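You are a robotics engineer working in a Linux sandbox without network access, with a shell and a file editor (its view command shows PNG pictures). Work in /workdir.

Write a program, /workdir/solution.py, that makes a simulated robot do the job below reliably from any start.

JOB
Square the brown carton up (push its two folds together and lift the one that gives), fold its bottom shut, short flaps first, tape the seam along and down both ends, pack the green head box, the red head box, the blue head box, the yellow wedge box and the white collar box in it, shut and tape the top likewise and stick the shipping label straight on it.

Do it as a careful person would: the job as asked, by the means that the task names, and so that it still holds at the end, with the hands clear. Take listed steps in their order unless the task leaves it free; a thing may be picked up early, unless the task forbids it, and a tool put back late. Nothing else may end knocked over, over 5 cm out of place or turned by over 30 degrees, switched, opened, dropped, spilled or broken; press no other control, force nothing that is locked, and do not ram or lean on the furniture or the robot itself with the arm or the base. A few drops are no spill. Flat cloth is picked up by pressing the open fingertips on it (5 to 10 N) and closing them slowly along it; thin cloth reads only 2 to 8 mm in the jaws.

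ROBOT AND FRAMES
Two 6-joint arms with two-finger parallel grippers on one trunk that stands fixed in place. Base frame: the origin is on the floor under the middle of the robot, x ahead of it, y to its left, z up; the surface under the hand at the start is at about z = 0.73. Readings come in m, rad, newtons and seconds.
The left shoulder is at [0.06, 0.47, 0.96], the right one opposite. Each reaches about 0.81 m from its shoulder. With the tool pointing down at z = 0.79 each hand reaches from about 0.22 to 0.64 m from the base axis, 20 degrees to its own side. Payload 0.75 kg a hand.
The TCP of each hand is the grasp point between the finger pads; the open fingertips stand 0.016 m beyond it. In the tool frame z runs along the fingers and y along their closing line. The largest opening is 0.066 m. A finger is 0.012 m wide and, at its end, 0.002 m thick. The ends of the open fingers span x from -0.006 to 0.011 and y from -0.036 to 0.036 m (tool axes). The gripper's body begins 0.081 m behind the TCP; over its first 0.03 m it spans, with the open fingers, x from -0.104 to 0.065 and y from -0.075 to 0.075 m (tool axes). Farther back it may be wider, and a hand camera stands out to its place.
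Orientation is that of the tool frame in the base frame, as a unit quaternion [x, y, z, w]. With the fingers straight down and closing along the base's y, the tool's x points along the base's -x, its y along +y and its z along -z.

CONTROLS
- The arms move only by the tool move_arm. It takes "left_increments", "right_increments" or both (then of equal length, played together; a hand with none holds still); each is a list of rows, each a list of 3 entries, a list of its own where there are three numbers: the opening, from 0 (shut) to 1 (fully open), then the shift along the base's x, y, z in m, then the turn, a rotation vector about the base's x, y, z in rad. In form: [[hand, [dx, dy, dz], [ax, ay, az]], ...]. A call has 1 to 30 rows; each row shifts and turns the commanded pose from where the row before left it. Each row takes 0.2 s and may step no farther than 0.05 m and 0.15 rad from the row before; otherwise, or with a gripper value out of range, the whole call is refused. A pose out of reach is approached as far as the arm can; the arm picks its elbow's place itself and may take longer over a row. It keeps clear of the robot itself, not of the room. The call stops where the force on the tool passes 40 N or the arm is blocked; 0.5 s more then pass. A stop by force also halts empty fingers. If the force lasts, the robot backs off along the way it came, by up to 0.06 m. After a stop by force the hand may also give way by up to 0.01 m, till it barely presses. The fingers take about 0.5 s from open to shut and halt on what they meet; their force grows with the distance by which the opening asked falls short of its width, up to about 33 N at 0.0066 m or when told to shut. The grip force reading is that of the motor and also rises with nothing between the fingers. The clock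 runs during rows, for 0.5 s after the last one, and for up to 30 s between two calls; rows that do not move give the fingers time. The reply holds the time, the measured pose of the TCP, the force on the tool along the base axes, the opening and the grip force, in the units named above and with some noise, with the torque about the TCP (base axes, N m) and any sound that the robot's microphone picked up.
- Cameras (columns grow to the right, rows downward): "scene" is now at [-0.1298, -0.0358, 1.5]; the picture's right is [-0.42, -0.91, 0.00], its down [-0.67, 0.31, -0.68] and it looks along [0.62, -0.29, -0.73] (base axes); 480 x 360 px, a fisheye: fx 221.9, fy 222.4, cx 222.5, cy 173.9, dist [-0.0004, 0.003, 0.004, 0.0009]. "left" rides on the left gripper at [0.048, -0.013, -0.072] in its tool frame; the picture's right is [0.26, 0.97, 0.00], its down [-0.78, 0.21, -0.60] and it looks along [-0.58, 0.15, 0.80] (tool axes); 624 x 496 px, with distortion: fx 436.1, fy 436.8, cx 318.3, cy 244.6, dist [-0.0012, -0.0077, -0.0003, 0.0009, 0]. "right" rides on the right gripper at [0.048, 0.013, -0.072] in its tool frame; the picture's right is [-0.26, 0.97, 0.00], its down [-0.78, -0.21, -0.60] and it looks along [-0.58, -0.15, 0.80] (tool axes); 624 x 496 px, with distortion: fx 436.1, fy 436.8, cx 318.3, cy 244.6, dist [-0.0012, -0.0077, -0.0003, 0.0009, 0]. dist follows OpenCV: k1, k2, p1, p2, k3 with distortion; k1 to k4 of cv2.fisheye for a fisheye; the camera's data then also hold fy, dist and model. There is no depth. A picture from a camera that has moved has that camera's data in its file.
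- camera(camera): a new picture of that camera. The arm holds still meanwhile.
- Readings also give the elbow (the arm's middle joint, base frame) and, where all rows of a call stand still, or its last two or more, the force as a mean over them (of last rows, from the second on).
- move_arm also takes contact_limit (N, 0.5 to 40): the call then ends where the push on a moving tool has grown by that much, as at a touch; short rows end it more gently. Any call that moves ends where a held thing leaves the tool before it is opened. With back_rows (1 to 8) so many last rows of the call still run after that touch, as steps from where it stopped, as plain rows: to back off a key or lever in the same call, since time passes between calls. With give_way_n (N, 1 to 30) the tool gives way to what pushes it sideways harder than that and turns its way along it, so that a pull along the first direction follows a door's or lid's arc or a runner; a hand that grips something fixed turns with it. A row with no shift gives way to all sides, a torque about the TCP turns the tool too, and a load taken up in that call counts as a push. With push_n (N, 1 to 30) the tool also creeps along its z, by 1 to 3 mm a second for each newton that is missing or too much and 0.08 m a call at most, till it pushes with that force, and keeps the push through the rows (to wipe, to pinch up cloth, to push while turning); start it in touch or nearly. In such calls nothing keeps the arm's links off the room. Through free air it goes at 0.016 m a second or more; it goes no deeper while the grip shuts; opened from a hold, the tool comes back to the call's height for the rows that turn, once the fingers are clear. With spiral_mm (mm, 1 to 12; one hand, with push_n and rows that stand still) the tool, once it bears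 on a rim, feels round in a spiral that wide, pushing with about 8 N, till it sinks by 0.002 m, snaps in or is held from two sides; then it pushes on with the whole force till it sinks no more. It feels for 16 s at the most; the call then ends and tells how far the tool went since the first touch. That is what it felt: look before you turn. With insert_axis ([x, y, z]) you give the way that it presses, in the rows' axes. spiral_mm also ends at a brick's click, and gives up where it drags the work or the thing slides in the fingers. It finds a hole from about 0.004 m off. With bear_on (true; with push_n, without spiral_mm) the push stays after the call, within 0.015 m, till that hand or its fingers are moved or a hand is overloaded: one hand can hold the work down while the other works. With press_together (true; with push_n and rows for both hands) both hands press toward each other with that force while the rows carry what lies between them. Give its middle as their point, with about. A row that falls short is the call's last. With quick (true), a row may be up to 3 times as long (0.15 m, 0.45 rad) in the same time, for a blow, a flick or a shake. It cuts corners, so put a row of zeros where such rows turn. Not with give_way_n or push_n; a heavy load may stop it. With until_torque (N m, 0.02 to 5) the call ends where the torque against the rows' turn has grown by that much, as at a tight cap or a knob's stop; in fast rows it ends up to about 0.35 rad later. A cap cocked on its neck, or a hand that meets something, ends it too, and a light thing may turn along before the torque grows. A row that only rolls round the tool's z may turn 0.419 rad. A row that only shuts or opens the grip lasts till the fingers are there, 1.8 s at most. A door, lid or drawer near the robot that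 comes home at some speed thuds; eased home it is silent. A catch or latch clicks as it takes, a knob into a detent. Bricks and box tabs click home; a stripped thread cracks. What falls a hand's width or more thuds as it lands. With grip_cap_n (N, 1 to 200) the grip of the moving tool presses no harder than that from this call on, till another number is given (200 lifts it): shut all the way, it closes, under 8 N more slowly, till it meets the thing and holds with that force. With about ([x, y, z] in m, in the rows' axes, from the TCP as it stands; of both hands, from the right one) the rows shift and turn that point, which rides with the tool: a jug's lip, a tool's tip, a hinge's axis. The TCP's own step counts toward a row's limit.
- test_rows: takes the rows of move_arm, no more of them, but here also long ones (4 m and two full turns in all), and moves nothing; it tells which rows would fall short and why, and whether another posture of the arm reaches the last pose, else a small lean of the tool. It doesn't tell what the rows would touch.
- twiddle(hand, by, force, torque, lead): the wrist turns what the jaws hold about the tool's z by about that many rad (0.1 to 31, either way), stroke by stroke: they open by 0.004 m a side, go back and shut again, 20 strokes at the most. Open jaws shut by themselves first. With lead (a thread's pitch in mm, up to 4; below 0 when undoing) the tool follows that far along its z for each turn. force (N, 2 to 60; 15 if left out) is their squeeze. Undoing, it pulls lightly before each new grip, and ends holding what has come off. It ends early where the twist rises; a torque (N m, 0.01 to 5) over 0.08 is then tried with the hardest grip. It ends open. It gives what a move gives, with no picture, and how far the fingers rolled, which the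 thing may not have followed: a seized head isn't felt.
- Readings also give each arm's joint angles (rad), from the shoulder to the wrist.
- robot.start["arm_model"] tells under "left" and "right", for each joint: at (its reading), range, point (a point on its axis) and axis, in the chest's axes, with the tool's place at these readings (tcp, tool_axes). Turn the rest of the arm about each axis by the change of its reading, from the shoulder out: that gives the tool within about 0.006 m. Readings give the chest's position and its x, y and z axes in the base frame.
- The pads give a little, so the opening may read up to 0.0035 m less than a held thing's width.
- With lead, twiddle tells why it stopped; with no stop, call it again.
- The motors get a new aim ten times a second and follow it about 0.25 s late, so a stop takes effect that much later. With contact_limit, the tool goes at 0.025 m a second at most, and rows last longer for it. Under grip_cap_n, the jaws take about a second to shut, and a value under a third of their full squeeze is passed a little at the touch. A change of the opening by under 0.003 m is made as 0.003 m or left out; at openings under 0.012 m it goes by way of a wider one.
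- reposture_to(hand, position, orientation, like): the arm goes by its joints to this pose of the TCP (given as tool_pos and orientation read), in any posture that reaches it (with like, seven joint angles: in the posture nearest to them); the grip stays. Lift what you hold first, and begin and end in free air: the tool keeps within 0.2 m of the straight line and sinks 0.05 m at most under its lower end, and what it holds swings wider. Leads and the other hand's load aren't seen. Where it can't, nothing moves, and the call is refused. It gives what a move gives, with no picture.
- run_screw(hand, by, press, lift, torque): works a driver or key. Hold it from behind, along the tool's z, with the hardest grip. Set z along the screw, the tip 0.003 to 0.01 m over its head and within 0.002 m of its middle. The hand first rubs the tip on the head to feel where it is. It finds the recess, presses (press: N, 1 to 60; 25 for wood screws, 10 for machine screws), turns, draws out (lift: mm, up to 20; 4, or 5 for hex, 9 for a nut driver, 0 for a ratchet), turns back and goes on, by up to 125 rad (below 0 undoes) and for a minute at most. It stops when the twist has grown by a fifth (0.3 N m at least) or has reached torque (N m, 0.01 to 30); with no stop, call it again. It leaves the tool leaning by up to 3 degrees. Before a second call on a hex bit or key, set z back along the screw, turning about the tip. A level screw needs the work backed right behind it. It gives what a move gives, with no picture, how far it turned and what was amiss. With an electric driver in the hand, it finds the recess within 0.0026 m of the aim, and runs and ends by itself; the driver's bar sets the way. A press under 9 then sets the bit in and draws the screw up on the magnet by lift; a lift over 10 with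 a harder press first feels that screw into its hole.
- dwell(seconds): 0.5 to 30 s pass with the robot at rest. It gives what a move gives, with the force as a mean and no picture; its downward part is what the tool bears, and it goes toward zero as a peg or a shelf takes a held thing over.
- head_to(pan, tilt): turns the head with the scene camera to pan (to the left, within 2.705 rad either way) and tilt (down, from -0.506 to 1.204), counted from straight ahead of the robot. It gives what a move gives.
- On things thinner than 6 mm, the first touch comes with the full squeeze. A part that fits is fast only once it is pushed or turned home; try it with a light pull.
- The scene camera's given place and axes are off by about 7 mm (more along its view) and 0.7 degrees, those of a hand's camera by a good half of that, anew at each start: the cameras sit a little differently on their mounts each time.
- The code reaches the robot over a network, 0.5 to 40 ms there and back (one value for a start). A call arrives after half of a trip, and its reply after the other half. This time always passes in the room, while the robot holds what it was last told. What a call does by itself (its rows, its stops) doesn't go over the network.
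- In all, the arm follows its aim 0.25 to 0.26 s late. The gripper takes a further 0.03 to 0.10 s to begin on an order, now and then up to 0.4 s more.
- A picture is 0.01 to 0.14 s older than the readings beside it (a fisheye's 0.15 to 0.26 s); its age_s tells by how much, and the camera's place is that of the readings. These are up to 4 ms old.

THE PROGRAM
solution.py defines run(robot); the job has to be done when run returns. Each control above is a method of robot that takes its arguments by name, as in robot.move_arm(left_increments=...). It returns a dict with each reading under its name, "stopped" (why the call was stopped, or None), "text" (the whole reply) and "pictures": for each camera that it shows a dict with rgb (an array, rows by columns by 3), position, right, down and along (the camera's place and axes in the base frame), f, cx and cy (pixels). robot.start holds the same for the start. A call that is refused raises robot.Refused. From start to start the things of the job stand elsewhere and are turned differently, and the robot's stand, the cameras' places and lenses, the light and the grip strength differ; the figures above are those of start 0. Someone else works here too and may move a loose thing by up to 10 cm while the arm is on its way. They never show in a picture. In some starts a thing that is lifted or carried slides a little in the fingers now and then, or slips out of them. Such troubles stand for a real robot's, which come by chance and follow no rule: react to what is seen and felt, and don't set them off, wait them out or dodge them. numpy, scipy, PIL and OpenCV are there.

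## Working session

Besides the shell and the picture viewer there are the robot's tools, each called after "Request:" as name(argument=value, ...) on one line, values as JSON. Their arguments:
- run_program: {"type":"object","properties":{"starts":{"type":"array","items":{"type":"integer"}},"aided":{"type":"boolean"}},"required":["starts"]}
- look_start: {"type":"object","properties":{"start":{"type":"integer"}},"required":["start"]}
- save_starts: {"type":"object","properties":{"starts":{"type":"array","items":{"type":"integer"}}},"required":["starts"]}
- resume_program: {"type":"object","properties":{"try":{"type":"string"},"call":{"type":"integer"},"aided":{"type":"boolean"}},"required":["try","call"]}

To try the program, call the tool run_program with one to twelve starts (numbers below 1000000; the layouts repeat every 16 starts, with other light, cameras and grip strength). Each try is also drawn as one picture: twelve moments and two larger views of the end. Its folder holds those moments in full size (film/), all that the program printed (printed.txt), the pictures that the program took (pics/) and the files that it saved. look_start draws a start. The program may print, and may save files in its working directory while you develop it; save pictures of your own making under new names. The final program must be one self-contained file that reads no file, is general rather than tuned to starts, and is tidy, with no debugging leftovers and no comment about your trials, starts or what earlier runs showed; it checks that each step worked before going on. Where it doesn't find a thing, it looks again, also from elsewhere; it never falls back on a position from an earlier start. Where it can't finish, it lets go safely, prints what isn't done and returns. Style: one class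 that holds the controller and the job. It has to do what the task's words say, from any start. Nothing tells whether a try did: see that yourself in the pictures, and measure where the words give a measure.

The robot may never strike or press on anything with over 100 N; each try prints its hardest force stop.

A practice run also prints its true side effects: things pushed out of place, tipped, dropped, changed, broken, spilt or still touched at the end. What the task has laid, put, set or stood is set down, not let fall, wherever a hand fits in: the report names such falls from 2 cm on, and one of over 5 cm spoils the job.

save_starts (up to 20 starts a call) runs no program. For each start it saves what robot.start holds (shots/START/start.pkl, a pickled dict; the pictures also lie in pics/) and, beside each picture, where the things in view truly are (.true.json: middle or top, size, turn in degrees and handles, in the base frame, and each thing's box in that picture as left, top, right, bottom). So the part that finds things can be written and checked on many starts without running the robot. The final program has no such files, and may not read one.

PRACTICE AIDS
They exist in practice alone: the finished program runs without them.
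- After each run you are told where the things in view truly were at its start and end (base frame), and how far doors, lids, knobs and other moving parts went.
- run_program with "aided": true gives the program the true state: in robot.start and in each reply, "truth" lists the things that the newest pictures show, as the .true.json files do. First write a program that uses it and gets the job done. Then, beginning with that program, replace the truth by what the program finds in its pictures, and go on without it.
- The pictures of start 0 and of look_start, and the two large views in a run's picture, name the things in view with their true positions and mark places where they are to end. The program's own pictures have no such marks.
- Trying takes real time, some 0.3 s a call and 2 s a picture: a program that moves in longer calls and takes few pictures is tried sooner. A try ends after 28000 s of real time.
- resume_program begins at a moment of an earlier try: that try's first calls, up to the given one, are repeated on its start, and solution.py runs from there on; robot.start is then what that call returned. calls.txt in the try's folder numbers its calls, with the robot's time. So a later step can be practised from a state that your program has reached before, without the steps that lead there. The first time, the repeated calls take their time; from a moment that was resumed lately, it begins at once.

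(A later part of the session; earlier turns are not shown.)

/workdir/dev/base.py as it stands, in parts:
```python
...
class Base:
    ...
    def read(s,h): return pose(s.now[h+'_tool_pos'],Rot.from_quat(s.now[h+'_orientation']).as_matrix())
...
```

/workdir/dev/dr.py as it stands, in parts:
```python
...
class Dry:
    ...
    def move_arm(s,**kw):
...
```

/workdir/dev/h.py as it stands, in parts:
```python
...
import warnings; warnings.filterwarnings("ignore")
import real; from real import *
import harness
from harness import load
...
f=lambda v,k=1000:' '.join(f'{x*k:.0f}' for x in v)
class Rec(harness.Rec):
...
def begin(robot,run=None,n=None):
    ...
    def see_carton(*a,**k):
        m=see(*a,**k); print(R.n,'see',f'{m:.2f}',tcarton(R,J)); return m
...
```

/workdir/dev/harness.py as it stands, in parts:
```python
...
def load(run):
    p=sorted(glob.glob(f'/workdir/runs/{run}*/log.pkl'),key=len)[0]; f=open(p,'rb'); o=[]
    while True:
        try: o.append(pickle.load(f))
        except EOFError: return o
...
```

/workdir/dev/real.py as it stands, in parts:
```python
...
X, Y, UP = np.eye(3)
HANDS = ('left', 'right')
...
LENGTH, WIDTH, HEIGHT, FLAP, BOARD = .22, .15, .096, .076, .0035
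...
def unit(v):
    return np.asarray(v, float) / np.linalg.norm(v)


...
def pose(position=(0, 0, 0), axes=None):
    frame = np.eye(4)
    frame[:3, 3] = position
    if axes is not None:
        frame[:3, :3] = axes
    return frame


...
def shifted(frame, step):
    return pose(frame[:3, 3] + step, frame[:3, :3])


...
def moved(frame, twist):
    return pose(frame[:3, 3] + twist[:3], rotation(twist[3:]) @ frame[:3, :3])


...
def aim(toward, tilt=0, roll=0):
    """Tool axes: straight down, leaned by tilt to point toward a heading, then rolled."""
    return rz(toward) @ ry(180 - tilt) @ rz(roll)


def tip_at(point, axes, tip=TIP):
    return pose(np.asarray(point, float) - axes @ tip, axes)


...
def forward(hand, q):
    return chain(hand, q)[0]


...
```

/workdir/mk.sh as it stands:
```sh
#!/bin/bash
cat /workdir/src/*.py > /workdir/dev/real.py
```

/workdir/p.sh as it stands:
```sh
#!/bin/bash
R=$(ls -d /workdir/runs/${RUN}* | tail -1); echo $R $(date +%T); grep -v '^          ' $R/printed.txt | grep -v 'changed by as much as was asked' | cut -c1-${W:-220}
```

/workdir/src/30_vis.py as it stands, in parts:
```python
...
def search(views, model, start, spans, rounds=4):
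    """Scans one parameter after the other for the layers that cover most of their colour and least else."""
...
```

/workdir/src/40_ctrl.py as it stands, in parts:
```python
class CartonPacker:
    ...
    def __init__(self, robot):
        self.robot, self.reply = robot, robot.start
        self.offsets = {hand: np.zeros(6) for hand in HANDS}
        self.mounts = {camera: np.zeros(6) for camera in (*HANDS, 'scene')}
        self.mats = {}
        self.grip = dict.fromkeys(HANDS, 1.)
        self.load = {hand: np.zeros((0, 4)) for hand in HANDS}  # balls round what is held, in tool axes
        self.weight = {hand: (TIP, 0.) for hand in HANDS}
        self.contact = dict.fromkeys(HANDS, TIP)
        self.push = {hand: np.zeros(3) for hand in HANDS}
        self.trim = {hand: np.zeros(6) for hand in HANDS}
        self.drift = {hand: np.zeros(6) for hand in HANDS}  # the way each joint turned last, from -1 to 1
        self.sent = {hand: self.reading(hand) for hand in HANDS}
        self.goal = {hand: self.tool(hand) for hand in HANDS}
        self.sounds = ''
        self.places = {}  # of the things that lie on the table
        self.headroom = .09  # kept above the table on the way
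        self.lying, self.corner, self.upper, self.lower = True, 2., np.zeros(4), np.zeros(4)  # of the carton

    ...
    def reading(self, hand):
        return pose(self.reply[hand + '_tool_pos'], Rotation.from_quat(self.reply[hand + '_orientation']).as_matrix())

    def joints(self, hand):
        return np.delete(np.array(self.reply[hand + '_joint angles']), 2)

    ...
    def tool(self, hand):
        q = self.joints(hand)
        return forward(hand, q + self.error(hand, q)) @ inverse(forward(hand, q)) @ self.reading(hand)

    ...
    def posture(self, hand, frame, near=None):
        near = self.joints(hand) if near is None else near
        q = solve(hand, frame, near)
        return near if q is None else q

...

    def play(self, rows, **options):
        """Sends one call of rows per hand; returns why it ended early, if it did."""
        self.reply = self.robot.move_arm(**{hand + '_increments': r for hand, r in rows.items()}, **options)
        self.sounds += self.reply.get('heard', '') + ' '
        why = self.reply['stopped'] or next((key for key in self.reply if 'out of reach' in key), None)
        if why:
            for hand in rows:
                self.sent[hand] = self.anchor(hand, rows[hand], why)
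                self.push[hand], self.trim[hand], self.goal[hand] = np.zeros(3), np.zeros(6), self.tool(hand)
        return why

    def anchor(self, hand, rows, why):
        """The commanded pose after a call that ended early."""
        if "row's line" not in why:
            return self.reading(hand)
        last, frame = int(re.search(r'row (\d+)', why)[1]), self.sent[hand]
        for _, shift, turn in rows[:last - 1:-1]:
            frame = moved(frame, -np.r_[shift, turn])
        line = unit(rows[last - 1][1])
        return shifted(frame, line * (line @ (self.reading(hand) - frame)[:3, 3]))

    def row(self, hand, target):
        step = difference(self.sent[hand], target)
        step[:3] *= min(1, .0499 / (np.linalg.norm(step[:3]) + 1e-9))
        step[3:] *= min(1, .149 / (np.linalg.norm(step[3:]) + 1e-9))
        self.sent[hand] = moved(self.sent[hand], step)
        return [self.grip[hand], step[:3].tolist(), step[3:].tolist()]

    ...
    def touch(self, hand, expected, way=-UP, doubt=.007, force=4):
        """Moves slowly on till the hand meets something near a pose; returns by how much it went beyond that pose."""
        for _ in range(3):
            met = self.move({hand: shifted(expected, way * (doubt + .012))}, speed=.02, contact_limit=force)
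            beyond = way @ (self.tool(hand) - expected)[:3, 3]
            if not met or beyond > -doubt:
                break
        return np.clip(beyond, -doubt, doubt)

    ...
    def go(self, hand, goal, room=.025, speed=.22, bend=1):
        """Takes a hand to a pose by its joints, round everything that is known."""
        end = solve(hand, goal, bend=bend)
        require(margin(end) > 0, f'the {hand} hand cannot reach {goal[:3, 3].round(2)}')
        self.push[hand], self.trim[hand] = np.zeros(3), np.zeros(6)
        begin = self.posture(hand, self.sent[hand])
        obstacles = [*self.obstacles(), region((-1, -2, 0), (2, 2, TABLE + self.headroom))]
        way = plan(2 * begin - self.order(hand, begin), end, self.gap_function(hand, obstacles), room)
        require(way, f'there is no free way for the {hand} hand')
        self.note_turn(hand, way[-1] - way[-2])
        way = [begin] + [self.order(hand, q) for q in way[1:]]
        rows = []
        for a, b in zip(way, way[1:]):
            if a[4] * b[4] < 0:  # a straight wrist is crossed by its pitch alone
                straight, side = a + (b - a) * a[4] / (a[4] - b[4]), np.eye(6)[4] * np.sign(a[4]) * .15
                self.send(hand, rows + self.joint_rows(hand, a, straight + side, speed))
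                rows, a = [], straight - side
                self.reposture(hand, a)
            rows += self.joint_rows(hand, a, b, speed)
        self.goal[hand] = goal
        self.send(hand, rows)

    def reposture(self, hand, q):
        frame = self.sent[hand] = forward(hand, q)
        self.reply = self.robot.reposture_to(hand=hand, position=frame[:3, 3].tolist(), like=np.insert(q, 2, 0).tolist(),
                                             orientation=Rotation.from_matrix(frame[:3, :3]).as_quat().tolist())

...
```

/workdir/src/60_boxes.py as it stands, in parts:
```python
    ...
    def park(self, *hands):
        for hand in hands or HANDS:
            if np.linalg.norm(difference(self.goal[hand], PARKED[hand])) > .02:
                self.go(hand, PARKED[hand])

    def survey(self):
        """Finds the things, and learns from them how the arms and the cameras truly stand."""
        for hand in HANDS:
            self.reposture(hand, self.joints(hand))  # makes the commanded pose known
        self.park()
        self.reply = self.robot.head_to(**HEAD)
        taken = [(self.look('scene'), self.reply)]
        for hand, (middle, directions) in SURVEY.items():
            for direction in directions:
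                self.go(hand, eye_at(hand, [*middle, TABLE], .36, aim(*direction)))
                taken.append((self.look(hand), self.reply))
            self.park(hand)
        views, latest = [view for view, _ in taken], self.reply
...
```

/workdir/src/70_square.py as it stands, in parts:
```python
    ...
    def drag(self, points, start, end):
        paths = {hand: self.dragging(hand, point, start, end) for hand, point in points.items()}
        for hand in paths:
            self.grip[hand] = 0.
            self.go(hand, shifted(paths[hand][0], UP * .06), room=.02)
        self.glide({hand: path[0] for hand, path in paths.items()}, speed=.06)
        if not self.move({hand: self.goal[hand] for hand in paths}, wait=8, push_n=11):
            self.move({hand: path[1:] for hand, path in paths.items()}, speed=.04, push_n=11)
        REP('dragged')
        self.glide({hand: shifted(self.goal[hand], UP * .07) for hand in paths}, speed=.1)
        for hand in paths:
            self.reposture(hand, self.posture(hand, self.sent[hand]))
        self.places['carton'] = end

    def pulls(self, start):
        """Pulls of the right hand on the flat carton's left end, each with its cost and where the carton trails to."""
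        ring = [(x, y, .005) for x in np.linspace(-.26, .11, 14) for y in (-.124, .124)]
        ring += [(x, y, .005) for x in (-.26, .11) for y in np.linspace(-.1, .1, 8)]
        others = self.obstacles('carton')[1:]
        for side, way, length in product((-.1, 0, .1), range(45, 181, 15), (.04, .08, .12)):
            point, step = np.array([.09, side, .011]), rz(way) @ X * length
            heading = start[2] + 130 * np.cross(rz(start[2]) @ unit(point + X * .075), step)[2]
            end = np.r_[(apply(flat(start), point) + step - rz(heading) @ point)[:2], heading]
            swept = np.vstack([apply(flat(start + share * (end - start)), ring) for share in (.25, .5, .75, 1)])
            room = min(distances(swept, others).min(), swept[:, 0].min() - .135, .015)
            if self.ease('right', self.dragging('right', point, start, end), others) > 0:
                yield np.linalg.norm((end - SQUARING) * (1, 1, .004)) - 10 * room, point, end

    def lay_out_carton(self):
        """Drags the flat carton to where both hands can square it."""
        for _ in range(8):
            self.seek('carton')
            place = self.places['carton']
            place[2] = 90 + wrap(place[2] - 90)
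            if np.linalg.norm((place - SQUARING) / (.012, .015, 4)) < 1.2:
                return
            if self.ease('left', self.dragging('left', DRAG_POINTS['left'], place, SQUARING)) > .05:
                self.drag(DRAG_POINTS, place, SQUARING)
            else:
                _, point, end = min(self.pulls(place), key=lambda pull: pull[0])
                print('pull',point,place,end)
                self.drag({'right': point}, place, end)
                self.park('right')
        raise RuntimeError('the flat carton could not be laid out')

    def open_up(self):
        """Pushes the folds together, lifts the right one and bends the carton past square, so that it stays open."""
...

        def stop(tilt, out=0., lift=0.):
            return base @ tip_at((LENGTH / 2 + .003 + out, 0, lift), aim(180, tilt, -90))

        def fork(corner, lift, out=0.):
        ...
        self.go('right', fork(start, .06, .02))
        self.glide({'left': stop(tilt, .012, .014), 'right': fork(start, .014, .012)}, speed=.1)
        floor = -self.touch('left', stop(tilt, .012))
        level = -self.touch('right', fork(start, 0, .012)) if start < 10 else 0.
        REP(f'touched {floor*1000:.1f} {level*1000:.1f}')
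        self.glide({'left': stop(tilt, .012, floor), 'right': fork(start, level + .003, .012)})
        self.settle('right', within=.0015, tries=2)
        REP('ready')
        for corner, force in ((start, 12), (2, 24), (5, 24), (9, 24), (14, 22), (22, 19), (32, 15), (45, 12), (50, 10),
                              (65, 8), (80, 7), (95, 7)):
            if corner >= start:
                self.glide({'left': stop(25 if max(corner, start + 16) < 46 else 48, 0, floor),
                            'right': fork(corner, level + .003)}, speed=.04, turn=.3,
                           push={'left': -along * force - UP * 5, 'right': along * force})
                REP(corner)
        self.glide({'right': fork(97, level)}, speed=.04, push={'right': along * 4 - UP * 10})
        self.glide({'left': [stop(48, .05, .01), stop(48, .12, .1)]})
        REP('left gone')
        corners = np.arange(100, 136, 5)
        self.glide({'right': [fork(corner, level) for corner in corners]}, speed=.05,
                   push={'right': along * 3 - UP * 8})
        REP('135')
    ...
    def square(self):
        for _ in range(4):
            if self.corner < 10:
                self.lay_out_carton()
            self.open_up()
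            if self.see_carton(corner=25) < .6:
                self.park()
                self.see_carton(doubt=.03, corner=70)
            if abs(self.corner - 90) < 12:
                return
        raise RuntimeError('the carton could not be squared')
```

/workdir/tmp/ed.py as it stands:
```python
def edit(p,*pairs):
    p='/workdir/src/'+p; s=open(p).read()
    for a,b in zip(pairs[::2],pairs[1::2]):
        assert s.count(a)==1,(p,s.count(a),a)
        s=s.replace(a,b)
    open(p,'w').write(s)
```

```bash
cd /workdir; ./p.sh
```

```text
/workdir/runs/060_start4 14:11:52
95 refind carton scene True 391 -288 62 err ?
pull [0.09  0.    0.011] [ 0.391 -0.288 62.158] [ 0.351 -0.192 75.336]
99 dragged L(295 548 1027) e(-1 -2 -6) F(1 -0 -0) w59 R(391 -109 737) e(17 -4 -4) F(-0 -7 12) w0 | true(323 -264 736 h62 c2 t0) b[0 ? 0 0] err(33 -91 -0 h-0) est c2 [0 0 0 0]
103 refind carton scene True 349 -195 63 err ?
pull [ 0.09  -0.1    0.011] [ 0.349 -0.195 62.669] [ 0.389 -0.103 73.4  ]
107 dragged L(295 548 1027) e(-1 -2 -6) F(-0 1 0) w59 R(527 -45 737) e(16 -0 -4) F(-5 -8 10) w0 | true(386 -171 737 h72 c2 t0) t[? ? 0 0] err(-72 -91 -0 h-10) est c2 [0 0 0 0]
111 refind carton scene True 403 -100 72 err ?
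116 dragged L(297 -59 737) e(25 -1 -4) F(2 9 11) w0 R(354 -257 742) e(14 8 -3) F(4 3 12) w0 | true(362 -215 737 h90 c2 t0) b[0 ? 0 0] err(18 44 -0 h-18) est c2 [0 0 0 0]
120 refind carton scene True 345 -142 90 err ?
125 touched -0.3 1.2 L(346 -19 730) e(-0 0 -0) F(-1 2 1) w0 R(345 -380 737) e(-0 -0 -0) F(-2 -0 7) w66 | true(353 -218 737 h91 c2 t0) b[0 ? 0 0] err(-8 1 -0 h-1) est c2 [0 0 0 0]
128 ready L(344 -17 737) e(-1 1 7) F(3 -4 -2) w0 R(348 -381 742) e(1 0 2) F(1 0 1) w66 | true(353 -218 737 h91 c2 t0) b[0 ? 0 0] err(-8 1 -0 h-1) est c2 [0 0 0 0]
129 2.0 L(327 -49 750) e(-17 -19 20) F(-2 4 2) w0 R(344 -353 743) e(-2 16 2) F(-2 -2 2) w66 | true(353 -198 737 h91 c2 t0) b[0 ? 0 0] err(-7 -19 -0 h-1) est c2 [0 0 0 0]
130 2 L(310 -72 761) e(-34 -42 31) F(-1 2 1) w0 R(340 -335 744) e(-7 33 3) F(-2 -3 0) w66 | true(352 -180 737 h90 c2 t0) b[0 ? 0 0] err(-6 -37 -0 h0) est c2 [0 0 0 0]
131 5 L(311 -73 762) e(-33 -43 32) F(0 0 -0) w0 R(340 -334 752) e(-7 34 4) F(-0 -0 -2) w66 | true(352 -179 737 h90 c2 t0) b[0 ? 0 0] err(-6 -39 -0 h0) est c2 [0 0 0 0]
132 9 L(311 -74 762) e(-33 -43 32) F(-0 0 -0) w0 R(340 -333 763) e(-6 34 4) F(-0 1 -3) w66 | true(352 -179 737 h90 c2 t0) b[0 ? 0 0] err(-6 -39 -0 h0) est c2 [0 0 0 0]
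133 14 L(311 -73 762) e(-33 -43 32) F(0 0 -0) w0 R(341 -333 776) e(-6 32 4) F(0 1 -3) w66 | true(352 -179 737 h90 c2 t0) b[0 ? 0 0] err(-6 -39 -0 h0) est c2 [0 0 0 0]
134 22 L(314 -68 759) e(-30 -38 29) F(1 -0 0) w0 R(341 -331 796) e(-5 28 4) F(0 0 -2) w66 | true(352 -179 737 h90 c2 t0) b[0 ? 0 0] err(-6 -39 -0 h0) est c2 [0 0 0 0]
135 32 L(320 -61 756) e(-24 -30 26) F(-2 2 2) w0 R(342 -323 818) e(-5 24 4) F(-0 -0 -2) w66 | true(352 -179 737 h90 c2 t0) b[0 ? 0 0] err(-6 -39 -0 h0) est c2 [0 0 0 0]
136 45 L(326 -55 755) e(-18 -25 25) F(-0 -1 1) w0 R(342 -306 845) e(-5 21 4) F(0 -1 -2) w66 | true(352 -179 737 h90 c2 t0) b[0 ? 0 0] err(-6 -39 -0 h0) est c2 [0 0 0 0]
137 50 L(328 -43 747) e(-16 -13 17) F(0 -0 1) w0 R(342 -301 853) e(-4 17 3) F(0 -0 -3) w66 | true(352 -179 737 h90 c2 t0) b[0 ? 0 0] err(-6 -39 -0 h0) est c2 [0 0 0 0]
138 65 L(329 -39 744) e(-15 -10 14) F(0 0 1) w0 R(340 -271 874) e(-6 14 3) F(1 -1 -3) w66 | true(352 -179 737 h90 c2 t0) b[0 ? 0 0] err(-6 -39 -0 h0) est c2 [0 0 0 0]
139 80 L(331 -37 743) e(-13 -8 13) F(0 -2 1) w0 R(341 -236 887) e(-5 12 5) F(-3 -2 -0) w66 | true(352 -179 737 h90 c2 t0) b[0 ? 0 0] err(-6 -39 -0 h0) est c2 [0 0 0 0]
140 95 L(331 -37 743) e(-13 -8 13) F(0 0 2) w0 R(338 -196 889) e(-7 13 4) F(-2 -3 -0) w66 | true(352 -179 737 h90 c2 t0) b[0 ? 0 0] err(-6 -39 -0 h0) est c2 [0 0 0 0]
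142 left gone L(346 89 845) e(3 -1 15) F(2 -2 -2) w0 R(339 -197 877) e(-6 7 -4) F(0 -0 1) w66 | true(352 -178 737 h90 c2 t0) b[0 ? 0 0] err(-6 -39 -0 h0) est c2 [0 0 0 0]
143 135 L(345 90 845) e(2 -1 15) F(3 -2 -2) w0 R(337 -113 832) e(-8 2 -6) F(-2 -3 1) w66 | true(352 -178 737 h90 c2 t0) b[0 ? 0 0] err(-6 -39 -0 h0) est c2 [0 0 0 0]
144 max L(345 90 845) e(1 -1 15) F(2 -1 -2) w0 R(328 -103 819) e(-17 8 -15) F(-0 -0 2) w66 | true(352 -178 737 h90 c2 t0) b[0 ? 0 0] err(-6 -39 -0 h0) est c2 [0 0 0 0]
147 see 0.73 true(352 -178 737 h90 c2 t0) b[0 ? 0 0] err(-33 14 68 h3) est c72 [0 0 0 -0]
153 touched 7.0 0.0 L(311 -21 738) e(-0 -0 -0) F(0 -0 2) w0 R(326 -279 892) e(1 -0 4) F(0 0 -1) w66 | true(352 -178 737 h90 c2 t0) b[0 ? 0 0] err(-33 14 68 h3) est c72 [0 0 0 -0]
156 ready L(309 -17 750) e(-1 -1 13) F(2 -2 -3) w0 R(326 -279 877) e(1 -1 0) F(1 0 1) w66 | true(352 -178 737 h90 c2 t0) b[0 ? 0 0] err(-33 14 68 h3) est c72 [0 0 0 -0]
157 72.1356101145752 L(299 -42 756) e(-12 -14 19) F(-2 3 2) w0 R(319 -246 883) e(-5 20 6) F(-2 -2 0) w66 | true(352 -178 737 h90 c2 t0) b[0 ? 0 0] err(-33 14 68 h3) est c72 [0 0 0 -0]
158 80 L(302 -39 754) e(-9 -11 17) F(1 -1 2) w0 R(320 -234 885) e(-3 12 3) F(-2 -2 0) w66 | true(352 -178 737 h90 c2 t0) b[0 ? 0 0] err(-33 14 68 h3) est c72 [0 0 0 -0]
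159 95 L(302 -39 754) e(-9 -11 17) F(0 -0 1) w0 R(317 -195 888) e(-4 13 4) F(-2 -2 -0) w66 | true(352 -178 737 h90 c2 t0) b[0 ? 0 0] err(-33 14 68 h3) est c72 [0 0 0 -0]
161 left gone L(306 91 844) e(1 -0 14) F(2 -2 -2) w0 R(318 -196 876) e(-3 7 -4) F(1 -1 1) w66 | true(352 -178 737 h90 c2 t0) b[0 ? 0 0] err(-33 14 68 h3) est c72 [0 0 0 -0]
162 135 L(306 91 844) e(0 -0 14) F(1 -3 -2) w0 R(312 -114 831) e(-4 1 -6) F(-2 -3 0) w66 | true(352 -178 737 h90 c2 t0) b[0 ? 0 0] err(-33 14 68 h3) est c72 [0 0 0 -0]
163 max L(305 92 844) e(0 0 14) F(2 -2 -2) w0 R(301 -103 820) e(-14 7 -13) F(-0 -2 1) w66 | true(352 -178 737 h90 c2 t0) b[0 ? 0 0] err(-33 14 68 h3) est c72 [0 0 0 -0]
166 see 0.83 true(352 -178 737 h90 c2 t0) b[0 ? 0 0] err(-50 26 56 h6) est c52 [-0 -0 -0 0]
170 touched -0.1 0.0 L(287 16 730) e(-0 -0 -0) F(0 -0 2) w0 R(320 -290 872) e(5 -1 9) F(1 1 1) w66 | true(352 -178 737 h90 c2 t0) b[0 ? 0 0] err(-50 26 56 h6) est c52 [-0 -0 -0 0]
173 ready L(286 16 741) e(2 -1 11) F(1 -2 -3) w0 R(316 -289 852) e(1 0 0) F(2 -0 1) w66 | true(352 -178 737 h90 c2 t0) b[0 ? 0 0] err(-50 26 56 h6) est c52 [-0 -0 -0 0]
174 52.360816899968675 L(277 -8 747) e(-8 -13 17) F(-1 2 3) w0 R(310 -256 858) e(-4 20 5) F(-2 -2 0) w66 | true(352 -178 737 h90 c2 t0) b[0 ? 0 0] err(-50 26 56 h6) est c52 [-0 -0 -0 0]
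175 65 L(277 -7 745) e(-8 -12 15) F(-0 0 2) w0 R(307 -236 871) e(-4 13 2) F(-0 -1 -2) w66 | true(352 -178 737 h90 c2 t0) b[0 ? 0 0] err(-50 26 56 h6) est c52 [-0 -0 -0 0]
176 80 L(278 -5 743) e(-7 -10 13) F(0 1 2) w0 R(302 -200 887) e(-5 12 5) F(-2 -2 0) w66 | true(352 -178 737 h90 c2 t0) b[0 ? 0 0] err(-50 26 56 h6) est c52 [-0 -0 -0 0]
177 95 L(278 -5 743) e(-7 -10 13) F(1 -0 3) w0 R(298 -160 889) e(-6 13 6) F(-1 -2 0) w66 | true(352 -178 737 h90 c2 t0) b[0 ? 0 0] err(-50 26 56 h6) est c52 [-0 -0 -0 0]
179 left gone L(274 125 840) e(1 -0 9) F(1 -2 -3) w0 R(298 -162 877) e(-4 7 -3) F(0 0 1) w66 | true(352 -178 737 h90 c2 t0) b[0 ? 0 0] err(-50 26 56 h6) est c52 [-0 -0 -0 0]
180 135 L(273 126 840) e(-0 1 10) F(2 -2 -2) w0 R(289 -80 831) e(-4 -0 -6) F(-2 -3 0) w66 | true(352 -178 737 h90 c2 t0) b[0 ? 0 0] err(-50 26 56 h6) est c52 [-0 -0 -0 0]
181 max L(273 126 840) e(-0 1 10) F(2 -2 -3) w0 R(278 -72 817) e(-15 4 -16) F(-1 -2 1) w66 | true(352 -178 737 h90 c2 t0) b[0 ? 0 0] err(-50 26 56 h6) est c52 [-0 -0 -0 0]
184 see 0.95 true(352 -178 737 h90 c2 t0) b[0 ? 0 0] err(-94 24 52 h-0) est c47 [0 -0 0 -0]
188 touched -0.4 0.0 L(261 20 730) e(-0 -0 -0) F(0 0 1) w0 R(266 -297 869) e(8 -1 13) F(-0 1 -0) w66 | true(352 -178 737 h90 c2 t0) b[0 ? 0 0] err(-94 24 52 h-0) est c47 [0 -0 0 -0]
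191 ready L(260 21 740) e(2 -0 10) F(2 -1 -3) w0 R(259 -296 846) e(1 0 2) F(0 -0 2) w66 | true(352 -178 737 h90 c2 t0) b[0 ? 0 0] err(-94 24 52 h-0) est c47 [0 -0 0 -0]
192 47.48968212040843 L(249 -4 746) e(-9 -14 16) F(-2 3 2) w0 R(260 -266 852) e(1 18 8) F(-2 -2 0) w66 | true(352 -178 737 h90 c2 t0) b[0 ? 0 0] err(-94 24 52 h-0) est c47 [0 -0 0 -0]
193 50 L(248 -4 745) e(-9 -13 15) F(-1 2 1) w0 R(259 -264 854) e(1 14 5) F(0 -1 -2) w66 | true(352 -178 737 h90 c2 t0) b[0 ? 0 0] err(-94 24 52 h-0) est c47 [0 -0 0 -0]
194 65 L(251 -3 744) e(-7 -12 14) F(1 -1 1) w0 R(257 -234 875) e(-1 12 5) F(-2 -2 -0) w66 | true(352 -178 737 h90 c2 t0) b[0 ? 0 0] err(-94 24 52 h-0) est c47 [0 -0 0 -0]
195 80 L(250 -1 743) e(-7 -11 13) F(0 -1 2) w0 R(256 -198 887) e(-2 11 5) F(-2 -2 -0) w66 | true(352 -178 737 h90 c2 t0) b[0 ? 0 0] err(-94 24 52 h-0) est c47 [0 -0 0 -0]
196 95 L(250 -1 743) e(-7 -10 13) F(0 -0 2) w0 R(255 -160 889) e(-3 10 6) F(-1 -3 1) w66 | true(352 -178 737 h90 c2 t0) b[0 ? 0 0] err(-94 24 52 h-0) est c47 [0 -0 0 -0]
198 left gone L(260 129 839) e(2 -1 9) F(2 -2 -2) w0 R(256 -160 878) e(-2 5 -2) F(-0 -0 1) w66 | true(352 -178 737 h90 c2 t0) b[0 ? 0 0] err(-94 24 52 h-0) est c47 [0 -0 0 -0]
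199 135 L(259 130 839) e(1 0 9) F(2 -2 -3) w0 R(255 -76 833) e(-3 1 -4) F(-2 -4 0) w66 | true(352 -178 737 h90 c2 t0) b[0 ? 0 0] err(-94 24 52 h-0) est c47 [0 -0 0 -0]
200 max L(259 130 839) e(1 0 9) F(2 -1 -3) w0 R(247 -68 822) e(-11 5 -11) F(0 -1 1) w66 | true(352 -178 737 h90 c2 t0) b[0 ? 0 0] err(-94 24 52 h-0) est c47 [0 -0 0 -0]
203 see 0.95 true(352 -178 737 h90 c2 t0) b[0 ? 0 0] err(-95 24 53 h-0) est c48 [0 -0 -0 -0]
FAILED RuntimeError('the carton could not be squared') ['run:6', 'square:1240']
```

```bash
cd /workdir; cat > tmp/an.py <<'E'
import sys; sys.path.insert(0,'/workdir/dev')
from h import *
def rd(r,h): return pose(r[h+'_tool_pos'],Rotation.from_quat(r[h+'_orientation']).as_matrix())
L=load(sys.argv[1]); sent={}; last=None
for n,name,kw,r in L:
    if name=='reposture_to': sent[kw['hand']]=pose(kw['position'],Rotation.from_quat(kw['orientation']).as_matrix())
    if name=='move_arm':
        for h in HANDS:
            rows=kw.get(h+'_increments')
            if not rows or h not in sent: continue
            s0=sent[h]; S=[s0]
            for g,d,a in rows: S.append(moved(S[-1],np.r_[d,a]))
            sent[h]=S[-1]
            if r['stopped']:
                k=int(re.search(r'row (\d+)',r['stopped'])[1]); line=unit(rows[k-1][1]); travel=line@(rd(r,h)-rd(last,h))[:3,3]
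                print(n,h,'STOP row',k,'of',len(rows),'line',line,'start cmd-read',f((s0-rd(last,h))[:3,3]),'travel',round(travel*1000,1),'row end cmd-read',f((S[k]-rd(r,h))[:3,3]),'row len',np.linalg.norm(rows[k-1][1]).round(4))
                sent[h]=shifted(S[k],line*(line@(rd(r,h)-S[k])[:3,3]))
            elif h=='left' and n in (121,122,123,142,150,151,161,179,198,167,168,185,186): print('   ',n,h,'cmd-read',f((sent[h]-rd(r,h))[:3,3]),'at',f(rd(r,h)[:3,3]),'last',f(rows[-1][1]))
    if 'left_tool_pos' in r: last=r
E
python3 tmp/an.py 060_start4
```

```text
    121 left cmd-read 4 -6 20 at 358 3 805 last 18 13 -15
    123 left cmd-read 3 -8 11 at 358 -7 761 last -0 -3 -15
124 left STOP row 7 of 9 line [ 0.018  0.003 -1.   ] start cmd-read 3 -8 11 travel 16.5 row end cmd-read 3 -7 2 row len 0.0037
125 right STOP row 6 of 9 line [ 0.097  0.007 -0.995] start cmd-read 4 1 2 travel 12.5 row end cmd-read 4 1 -7 row len 0.0035
    142 left cmd-read 0 -0 -2 at 358 108 855 last -1 18 22
    150 left cmd-read 2 -8 -4 at 325 5 768 last 0 -3 -15
151 left STOP row 9 of 9 line [ 0.007  0.001 -1.   ] start cmd-read 2 -8 -4 travel 21.0 row end cmd-read 1 -4 -16 row len 0.0037
152 left STOP row 6 of 7 line [-0.073  0.132 -0.989] start cmd-read 1 -4 0 travel 0.1 row end cmd-read 2 -4 -12 row len 0.0039
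153 left STOP row 6 of 7 line [-0.038  0.147 -0.988] start cmd-read 3 -6 -1 travel -0.1 row end cmd-read 2 -4 -12 row len 0.0039
    161 left cmd-read 2 -2 -2 at 317 110 854 last -2 18 22
    167 left cmd-read 3 -7 -6 at 295 47 813 last -10 -21 -17
170 left STOP row 9 of 9 line [ 0.006  0.006 -1.   ] start cmd-read 1 -8 -5 travel 28.5 row end cmd-read 0 -6 -10 row len 0.0037
    179 left cmd-read 2 -1 -1 at 284 144 848 last -2 18 22
    185 left cmd-read 2 -6 -3 at 272 49 810 last -8 -33 -16
188 left STOP row 9 of 9 line [ 0.005  0.006 -1.   ] start cmd-read 0 -7 -3 travel 26.0 row end cmd-read -0 -5 -10 row len 0.0037
    198 left cmd-read 0 -1 -1 at 271 147 849 last -1 17 22
```

```bash
cd /workdir; cat > tmp/e1.py <<'E'
from ed import edit
s=open('/workdir/src/40_ctrl.py').read()
i=s.index('    def play(self'); j=s.index('    def row(self')
s=s[:i]+'''    def play(self, rows, **options):
        """Sends one call of rows per hand; returns why it ended early, if it did."""
        before = {hand: self.reading(hand) for hand in rows}
        self.reply = self.robot.move_arm(**{hand + '_increments': r for hand, r in rows.items()}, **options)
        self.sounds += self.reply.get('heard', '') + ' '
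        why = self.reply['stopped'] or next((key for key in self.reply if 'out of reach' in key), None)
        if why or 'push_n' in options:
            self.unsure |= set(rows)
        for hand in rows if why else ():
            if "row's line" in why:
                whole = np.sum([np.r_[shift, turn] for _, shift, turn in rows[hand]], axis=0)
                share = whole[:3] @ (self.reading(hand) - before[hand])[:3, 3] / (whole[:3] @ whole[:3])
                self.sent[hand] = moved(self.sent[hand], whole * (share - 1))
            else:
                self.sent[hand] = self.reading(hand)
            self.push[hand], self.trim[hand], self.goal[hand] = np.zeros(3), np.zeros(6), self.tool(hand)
        return why

'''+s[j:]
open('/workdir/src/40_ctrl.py','w').write(s)
edit('00_head.py',"import re\n","")
edit('40_ctrl.py',"        self.sounds = ''\n","        self.unsure = set(HANDS)  # hands whose commanded pose is not exactly known\n        self.sounds = ''\n",
"""        begin = self.posture(hand, self.sent[hand])
""","""        begin = self.posture(hand, self.sent[hand])
        if hand in self.unsure:
            self.reposture(hand, begin)
""","""        frame = self.sent[hand] = forward(hand, q)
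""","""        frame = self.sent[hand] = forward(hand, q)
        self.unsure.discard(hand)
""")
edit('60_boxes.py',"""        for hand in HANDS:
            self.reposture(hand, self.joints(hand))  # makes the commanded pose known
""","")
edit('70_square.py',"""        for hand in paths:
            self.reposture(hand, self.posture(hand, self.sent[hand]))
""","","130 * np.cross","1300 * abs(side) * np.cross","""                self.lay_out_carton()
""","""                self.lay_out_carton()
                MARK('laid')
""","""            if self.see_carton(corner=25) < .6:
                self.park()
                self.see_carton(doubt=.03, corner=70)
""","""            self.see_carton(corner=78)
            MARK('opened')
""","                print('pull',point,place,end)\n","","range(4):\n            if self.corner < 10","range(3):\n            if self.corner < 10")
E
cd tmp; python3 e1.py; cd ..; ./mk.sh
cat > dev/x.py <<'E'
from h import *
def run(robot):
    R,J,mark,rep=begin(robot,'056_start1',90)
    J.square(); mark('square')
E
python3 dev/dr.py
```

```text
dry ok 35.5
```

Request:
resume_program(try="056_start1", call=90, aided=true)

```text
start 1: the program ran to its end; ended at 288 s after 92 calls; force stops 1, the hardest at 58 N; side effects: none; picture: runs/061_start1/film.png
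truly, at the start (base frame, m): brown carton middle [0.399, -0.112, 0.732], turned -81.0 degrees; green head box middle [0.565, 0.11, 0.745], turned -137.0 degrees; brown carton inside top [0.357, -0.118, 0.808], turned -81.0 degrees; red head box middle [0.257, 0.096, 0.746], turned 177.0 degrees; blue head box middle [0.283, 0.256, 0.747], turned -116.0 degrees; yellow wedge box middle [0.432, 0.091, 0.745], turned -81.0 degrees; white collar box middle [0.49, 0.265, 0.744], turned -105.0 degrees; shipping label middle [0.575, -0.041, 0.805], turned -110.0 degrees; brown carton back wall middle [0.423, -0.26, 0.741], turned to 178.0 degrees (shut 90.0, open 0.0); brown carton back bottom flap middle [0.338, -0.273, 0.741], turned to 0.0 degrees (shut 90.0, open 0.0); brown carton front bottom flap middle [0.314, -0.125, 0.732], turned to 0.0 degrees (shut 90.0, open 0.0); brown carton left wall middle [0.393, -0.077, 0.738], turned to 2.0 degrees (shut 90.0, open 0.0); brown carton left bottom flap middle [0.312, -0.09, 0.738], turned to 0.0 degrees (shut 90.0, open 0.0); brown carton back top flap middle [0.508, -0.246, 0.741], turned to 0.0 degrees (shut 90.0, open 0.0); brown carton front top flap middle [0.484, -0.098, 0.732], turned to 0.0 degrees (shut 90.0, open 0.0); brown carton left top flap middle [0.475, -0.064, 0.738], turned to 0.0 degrees (shut 90.0, open 0.0)
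truly, at the end (base frame, m): brown carton middle [0.329, -0.117, 0.732], turned -89.0 degrees; green head box middle [0.551, 0.11, 0.745], turned 150.0 degrees; brown carton inside top [0.287, -0.118, 0.808], turned -89.0 degrees; red head box middle [0.349, 0.192, 0.746], turned -155.0 degrees; blue head box middle [0.283, 0.256, 0.747], turned -116.0 degrees; yellow wedge box middle [0.448, 0.16, 0.745], turned -120.0 degrees; white collar box middle [0.49, 0.265, 0.744], turned -105.0 degrees; shipping label middle [0.575, -0.041, 0.805], turned -110.0 degrees; brown carton left wall middle [0.328, -0.082, 0.738], turned to 2.0 degrees (shut 90.0, open 0.0); brown carton right wall middle [0.332, -0.302, 0.734], turned to 2.0 degrees (shut 90.0, open 0.0); brown carton left top flap middle [0.411, -0.08, 0.738], turned to 0.0 degrees (shut 90.0, open 0.0); brown carton right top flap middle [0.414, -0.301, 0.734], turned to -0.0 degrees (shut 90.0, open 0.0); brown carton back wall middle [0.331, -0.267, 0.741], turned to 178.0 degrees (shut 90.0, open 0.0); brown carton left bottom flap middle [0.246, -0.083, 0.738], turned to 0.3 degrees (shut 90.0, open 0.0); brown carton front top flap middle [0.415, -0.116, 0.732], turned to 0.1 degrees (shut 90.0, open 0.0); red tape gun middle [0.395, -0.509, 0.759], turned 2.0 degrees
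truly, parts that move: brown carton back wall turns from 90 (shut) to 0 (open) degrees: 178 at the start, 178 to 178 on the way, 178 at the end; brown carton back bottom flap turns from 90 (shut) to 0 (open) degrees: 0 at the start, 0 to 0 on the way, 0 at the end; brown carton front bottom flap turns from 90 (shut) to 0 (open) degrees: 0 at the start, 0 to 0.1 on the way, 0 at the end; brown carton left wall turns from 90 (shut) to 0 (open) degrees: 2 at the start, 2 to 2 on the way, 2 at the end; brown carton left bottom flap turns from 90 (shut) to 0 (open) degrees: 0 at the start, 0 to 0.4 on the way, 0.3 at the end; brown carton back top flap turns from 90 (shut) to 0 (open) degrees: 0 at the start, 0 to 0 on the way, 0 at the end; brown carton front top flap turns from 90 (shut) to 0 (open) degrees: 0 at the start, 0 to 0.1 on the way, 0.1 at the end; brown carton left top flap turns from 90 (shut) to 0 (open) degrees: 0 at the start, 0 to 0 on the way, 0 at the end
6 -259 742) e(16 6 -3) F(7 3 10) w0 | true(331 -194 737 h85 c2 t0) b[0 ? ? 0] err(24 17 -31 h18) est c-22 [0 0 0 0]
    true(327 -196 737 h83 c2 t0) b[0 ? ? 0] err(3 -30 -31 h-1) est c-22 [0 0 0 0]
168 refind carton scene True 340 -157 82 err 4,-35,-1
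175 dragged L(281 -63 737) e(9 -5 -4) F(3 -2 6) w0 R(340 -271 742) e(0 -6 -3) F(-6 -8 16) w0 | true(330 -192 737 h91 c2 t0) b[0 ? ? 0] err(-0 -34 -31 h-9) est c-22 [0 0 0 0]
    true(330 -192 737 h91 c2 t0) b[0 ? ? 0] err(8 -34 -31 h-2) est c-22 [0 0 0 0]
177 refind carton scene True 339 -157 89 err 10,-40,-2
== laid @177 t=281.5 real=182
   [182] stopped: stopped in row 3 (right hand): the force on the tool passed its limit at 58 N (the readings are from after the
FAILED RuntimeError('a move was cut short (stopped in row 3 (right hand): the force on the tool passed its limit at 58 N (the readings are from after the stop); the commanded pose is now the measured one)') ['run:4', 'square:1230', 'open_up:1197', 'glide:724', 'require:561']
                                                                                                                                                                                                                                                                                                                                                                                                                                                                                                                                                                                                                                                                                                                                                                                                                                                                                                                                                                                                                                                                                                                                                                                                                                                                                                                                                                                                                                                                                                                                                            .
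```

```bash
cd /workdir; ./p.sh | head -40
```

```text
/workdir/runs/061_start1 14:20:00
    true(328 -219 737 h92 c2 t0) b[0 ? ? 0] err(2 0 -0 h-1) est c2 [0 0 -0 0]
91 refind carton scene True 327 -144 91 err 2,0,-1
== laid @91 t=156.6 real=2
98 touched -1.1 0.4 L(327 -19 729) e(-0 0 -0) F(-0 2 2) w0 R(335 -382 736) e(-0 -0 -0) F(-1 0 4) w66 | true(328 -219 737 h92 c2 t0) b[0 ? ? 0] err(2 0 -0 h-1) est c2 [0 0 -0 0]
101 ready L(326 -19 729) e(2 -0 -0) F(1 -2 -3) w0 R(335 -382 740) e(1 -1 1) F(1 -0 2) w66 | true(328 -219 737 h92 c2 t0) b[0 ? ? 0] err(2 0 -0 h-1) est c2 [0 0 -0 0]
102 2.000000063788782 L(312 -46 739) e(-12 -15 10) F(-3 4 2) w0 R(330 -355 741) e(-3 15 1) F(-2 -1 1) w66 | true(328 -202 737 h92 c2 t0) b[0 ? ? 0] err(2 -17 -0 h-0) est c2 [0 0 -0 0]
103 5 L(297 -69 750) e(-27 -38 21) F(-2 3 -0) w0 R(326 -339 751) e(-7 30 3) F(-1 -0 -2) w66 | true(327 -187 736 h92 c2 t0) b[0 ? ? 0] err(2 -31 -0 h-0) est c2 [0 0 -0 0]
104 9 L(297 -70 751) e(-28 -39 21) F(-1 1 1) w0 R(327 -337 761) e(-6 31 3) F(0 -1 -3) w66 | true(327 -187 736 h92 c2 t0) b[0 ? ? 0] err(2 -31 -0 h-0) est c2 [0 0 -0 0]
105 14 L(298 -70 751) e(-27 -38 21) F(0 0 1) w0 R(327 -337 774) e(-6 29 3) F(-1 -0 -4) w66 | true(327 -187 736 h92 c2 t0) b[0 ? ? 0] err(2 -31 -0 h-0) est c2 [0 0 -0 0]
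106 22 L(300 -67 749) e(-25 -36 20) F(1 -1 -0) w0 R(327 -334 794) e(-5 26 3) F(-1 -1 -3) w66 | true(327 -187 736 h92 c2 t0) b[0 ? ? 0] err(2 -31 -0 h-0) est c2 [0 0 -0 0]
107 32 L(305 -60 746) e(-20 -28 17) F(-1 0 1) w0 R(328 -327 817) e(-4 21 3) F(-1 -0 -2) w66 | true(327 -187 736 h92 c2 t0) b[0 ? ? 0] err(2 -31 -0 h-0) est c2 [0 0 -0 0]
108 45 L(308 -54 743) e(-16 -23 14) F(-1 -2 1) w0 R(328 -309 844) e(-4 18 3) F(-1 -1 -3) w66 | true(327 -187 736 h92 c2 t0) b[0 ? ? 0] err(2 -31 -0 h-0) est c2 [0 0 -0 0]
109 50 L(310 -44 738) e(-14 -13 9) F(0 -1 2) w0 R(327 -303 852) e(-4 15 2) F(-1 -1 -3) w66 | true(327 -186 737 h91 c2 t0) b[0 ? ? 0] err(2 -32 -0 h-0) est c2 [0 0 -0 0]
110 65 L(312 -43 738) e(-12 -12 9) F(1 -1 4) w0 R(327 -273 873) e(-4 13 2) F(0 -0 -3) w66 | true(327 -186 737 h91 c2 t0) b[0 ? ? 0] err(2 -32 -0 h-0) est c2 [0 0 -0 0]
111 80 L(313 -42 738) e(-12 -11 9) F(0 -3 6) w0 R(325 -237 885) e(-5 12 3) F(-3 -2 0) w66 | true(327 -186 737 h91 c2 t0) b[0 ? ? 0] err(2 -32 -0 h-0) est c2 [0 0 -0 0]
112 95 L(313 -42 738) e(-12 -11 9) F(0 -4 7) w0 R(323 -199 887) e(-6 11 4) F(-3 -3 -0) w66 | true(327 -186 737 h91 c2 t0) b[0 ? ? 0] err(2 -32 -0 h-0) est c2 [0 0 -0 0]
114 left gone L(324 91 832) e(2 1 2) F(2 -2 -2) w0 R(325 -199 877) e(-4 6 -3) F(0 0 2) w66 | true(327 -178 737 h91 c2 t0) b[0 ? ? 0] err(2 -40 -0 h1) est c2 [0 0 -0 0]
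115 135 L(323 91 832) e(1 2 2) F(2 -2 -2) w0 R(320 -118 830) e(-6 -1 -7) F(-2 -3 1) w66 | true(327 -178 737 h91 c2 t0) b[0 ? ? 0] err(2 -40 -0 h1) est c2 [0 0 -0 0]
116 max L(323 92 832) e(1 2 2) F(2 -2 -2) w0 R(309 -108 817) e(-17 5 -17) F(-2 -3 1) w66 | true(327 -178 737 h91 c2 t0) b[0 ? ? 0] err(2 -40 -0 h1) est c2 [0 0 -0 0]
119 see 0.96 true(327 -178 737 h91 c2 t0) b[0 ? ? 0] err(3 0 -1 h-0) est c2 [0 0 0 0]
== opened @119 t=199.9 real=65
    true(327 -178 737 h91 c2 t0) b[0 ? ? 0] err(3 0 -1 h-0) est c2 [0 0 0 0]
120 refind carton scene True 329 -103 90 err 3,0,-1
127 dragged L(278 -59 737) e(6 -2 -4) F(-3 11 11) w0 R(346 -254 742) e(6 10 -3) F(2 4 12) w0 | true(339 -210 737 h93 c2 t0) b[0 ? ? 0] err(-10 33 -1 h-3) est c2 [0 0 0 0]
    true(338 -212 737 h93 c2 t0) b[0 ? ? 0] err(2 -0 -1 h-1) est c2 [0 0 0 0]
129 refind carton scene True 337 -137 92 err 3,0,-1
== laid @129 t=213.8 real=84
136 touched -0.8 1.0 L(333 -13 729) e(0 0 0) F(0 2 1) w0 R(348 -377 736) e(-0 -0 -0) F(-1 -0 6) w66 | true(338 -212 737 h93 c2 t0) b[0 ? ? 0] err(2 -0 -1 h-1) est c2 [0 0 0 0]
139 ready L(333 -12 729) e(2 -0 0) F(2 -3 -1) w0 R(347 -377 740) e(0 -2 0) F(-3 -1 2) w66 | true(338 -212 737 h93 c2 t0) b[0 ? ? 0] err(2 -0 -1 h-1) est c2 [0 0 0 0]
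140 1.7934743497761523 L(319 -40 739) e(-13 -15 9) F(-2 4 1) w0 R(343 -348 740) e(-4 14 1) F(-3 -1 1) w66 | true(338 -195 737 h93 c2 t0) b[0 ? ? 0] err(2 -16 -1 h-1) est c2 [0 0 0 0]
141 2 L(304 -62 748) e(-28 -37 18) F(-1 2 -0) w0 R(337 -331 742) e(-9 32 2) F(-2 -1 -1) w66 | true(336 -176 737 h92 c2 t0) b[0 ? ? 0] err(4 -35 -1 h0) est c2 [0 0 0 0]
142 5 L(304 -62 749) e(-28 -38 19) F(-0 2 -0) w0 R(337 -329 750) e(-9 33 2) F(-1 -1 -3) w66 | true(336 -175 737 h92 c2 t0) b[0 ? ? 0] err(4 -37 -1 h0) est c2 [0 0 0 0]
143 9 L(304 -63 749) e(-28 -38 19) F(-1 2 1) w0 R(338 -327 761) e(-8 34 3) F(-0 0 -2) w66 | true(336 -175 737 h92 c2 t0) b[0 ? ? 0] err(4 -37 -1 h0) est c2 [0 0 0 0]
144 14 L(304 -63 749) e(-28 -38 19) F(-1 -1 0) w0 R(338 -327 774) e(-7 32 3) F(-1 -0 -3) w66 | true(336 -175 737 h92 c2 t0) b[0 ? ? 0] err(4 -37 -1 h0) est c2 [0 0 0 0]
145 22 L(307 -60 748) e(-25 -35 18) F(-0 0 0) w0 R(338 -325 794) e(-7 28 3) F(-0 -1 -3) w66 | true(336 -175 737 h92 c2 t0) b[0 ? ? 0] err(4 -37 -1 h0) est c2 [0 0 0 0]
146 32 L(312 -53 745) e(-19 -28 16) F(-1 0 1) w0 R(340 -318 817) e(-6 23 3) F(0 -1 -2) w66 | true(336 -175 737 h92 c2 t0) b[0 ? ? 0] err(4 -37 -1 h0) est c2 [0 0 0 0]
147 45 L(316 -47 743) e(-16 -23 13) F(1 -1 1) w0 R(339 -302 843) e(-5 19 2) F(-1 -1 -3) w66 | true(336 -175 737 h92 c2 t0) b[0 ? ? 0] err(4 -37 -1 h0) est c2 [0 0 0 0]
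148 50 L(318 -38 738) e(-13 -14 9) F(0 -1 3) w0 R(340 -295 852) e(-4 16 2) F(1 -0 -3) w66 | true(336 -174 737 h92 c2 t0) b[0 ? ? 0] err(4 -38 -1 h1) est c2 [0 0 0 0]
149 65 L(319 -36 738) e(-12 -12 9) F(1 -3 4) w0 R(338 -266 873) e(-5 13 2) F(0 -1 -2) w66 | true(336 -174 737 h92 c2 t0) b[0 ? ? 0] err(4 -38 -1 h1) est c2 [0 0 0 0]
```

```bash
cd /workdir; cat > tmp/e1.py <<'E'
from ed import edit
edit('70_square.py','''        def stop(tilt, out=0., lift=0.):
            return base @ tip_at((LENGTH / 2 + .003 + out, 0, lift), aim(180, tilt, -90))
''','''        def stop(tilt, out=0., lift=0., force=0):
            """The left fingertip on the table before the left fold."""
            point = (LENGTH / 2 + .004 + out - .00075 * force, .00055 * force, lift)
            return base @ tip_at(point, aim(180, tilt, -90))
''',"else 48, 0, floor),\n","else 48, 0, floor - .003, force),\n",
"push={'left': -along * force - UP * 5, 'right': along * force})","push={'right': along * force})",
"""            self.see_carton(corner=78)
""","""            self.see_carton(corner=78)
            self.corner = self.corner if self.corner > 10 else 2.
""","""            self.open_up()
            self.see""","""            self.open_up()
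            self.see""","(start, 12), (2, 24),","(start, 10), (start, 20), (3, 24),")
E
cd tmp; python3 e1.py; cd ..; ./mk.sh; sed -i 's/for _ in range(3):\n            if self.corner/XX/' src/70_square.py; cat > dev/x.py <<'E'
from h import *
def run(robot):
    R,J,mark,rep=begin(robot,'056_start1',90)
    J.open_up(); J.see_carton(corner=78); mark('square')
E
python3 dev/dr.py; sed -n '/def open_up/,$p' src/70_square.py
```

```text
dry ok 36.7

    def open_up(self):
        """Pushes the folds together, lifts the right one and bends the carton past square, so that it stays open."""
        base, finger = flat(self.places['carton']), TIP + Y * JAW / 2
        along = base[:3, 0]

        def stop(tilt, out=0., lift=0., force=0):
            """The left fingertip on the table before the left fold."""
            point = (LENGTH / 2 + .004 + out - .00075 * force, .00055 * force, lift)
            return base @ tip_at(point, aim(180, tilt, -90))

        def fork(corner, lift, out=0.):
            """One finger behind the right fold, and the other's tip over the upper wall."""
            x = JAW - out - LENGTH / 2 - WIDTH * cos(corner) - BOARD * sin(corner)
            return base @ tip_at((x, 0, 2 * BOARD + WIDTH * sin(corner) + lift), aim(0, 11, 90), finger)

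        start, tilt = self.corner, 25 if self.corner < 30 else 48
        self.grip = {'left': 0., 'right': 1.}
        self.contact['right'] = TIP - Y * JAW / 2 - UP * .01
        self.go('left', stop(tilt, .02, .06))
        self.go('right', fork(start, .06, .02))
        self.glide({'left': stop(tilt, .012, .014), 'right': fork(start, .014, .012)}, speed=.1)
        floor = -self.touch('left', stop(tilt, .012))
        level = -self.touch('right', fork(start, 0, .012)) if start < 10 else 0.
        REP(f'touched {floor*1000:.1f} {level*1000:.1f}')
        self.glide({'left': stop(tilt, .012, floor), 'right': fork(start, level + .003, .012)})
        self.settle('right', within=.0015, tries=2)
        REP('ready')
        for corner, force in ((start, 10), (start, 20), (3, 24), (5, 24), (9, 24), (14, 22), (22, 19), (32, 15), (45, 12), (50, 10),
                              (65, 8), (80, 7), (95, 7)):
            if corner >= start:
                self.glide({'left': stop(25 if max(corner, start + 16) < 46 else 48, 0, floor - .003, force),
                            'right': fork(corner, level + .003)}, speed=.04, turn=.3,
                           push={'right': along * force})
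                REP(corner)
        self.glide({'right': fork(97, level)}, speed=.04, push={'right': along * 4 - UP * 10})
        self.glide({'left': [stop(48, .05, .01), stop(48, .12, .1)]})
        REP('left gone')
        corners = np.arange(100, 136, 5)
        self.glide({'right': [fork(corner, level) for corner in corners]}, speed=.05,
                   push={'right': along * 3 - UP * 8})
        REP('135')
        self.move({'right': fork(137, level)}, push={'right': along * 9 - UP * 21}, wait=5)
        REP('max')
        self.glide({'right': [fork(corner, level + .002) for corner in range(135, 89, -5)] + [fork(90, .05, .01)]},
                   speed=.06)
        self.contact['right'], self.corner = TIP, 80.
        self.glide({'right': fork(90, .09, .15)})

    def square(self):
        for _ in range(3):
            if self.corner < 10:
                self.lay_out_carton()
                MARK('laid')
            self.open_up()
            self.see_carton(corner=78)
            self.corner = self.corner if self.corner > 10 else 2.
            MARK('opened')
            if abs(self.corner - 90) < 12:
                return
        raise RuntimeError('the carton could not be squared')
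```

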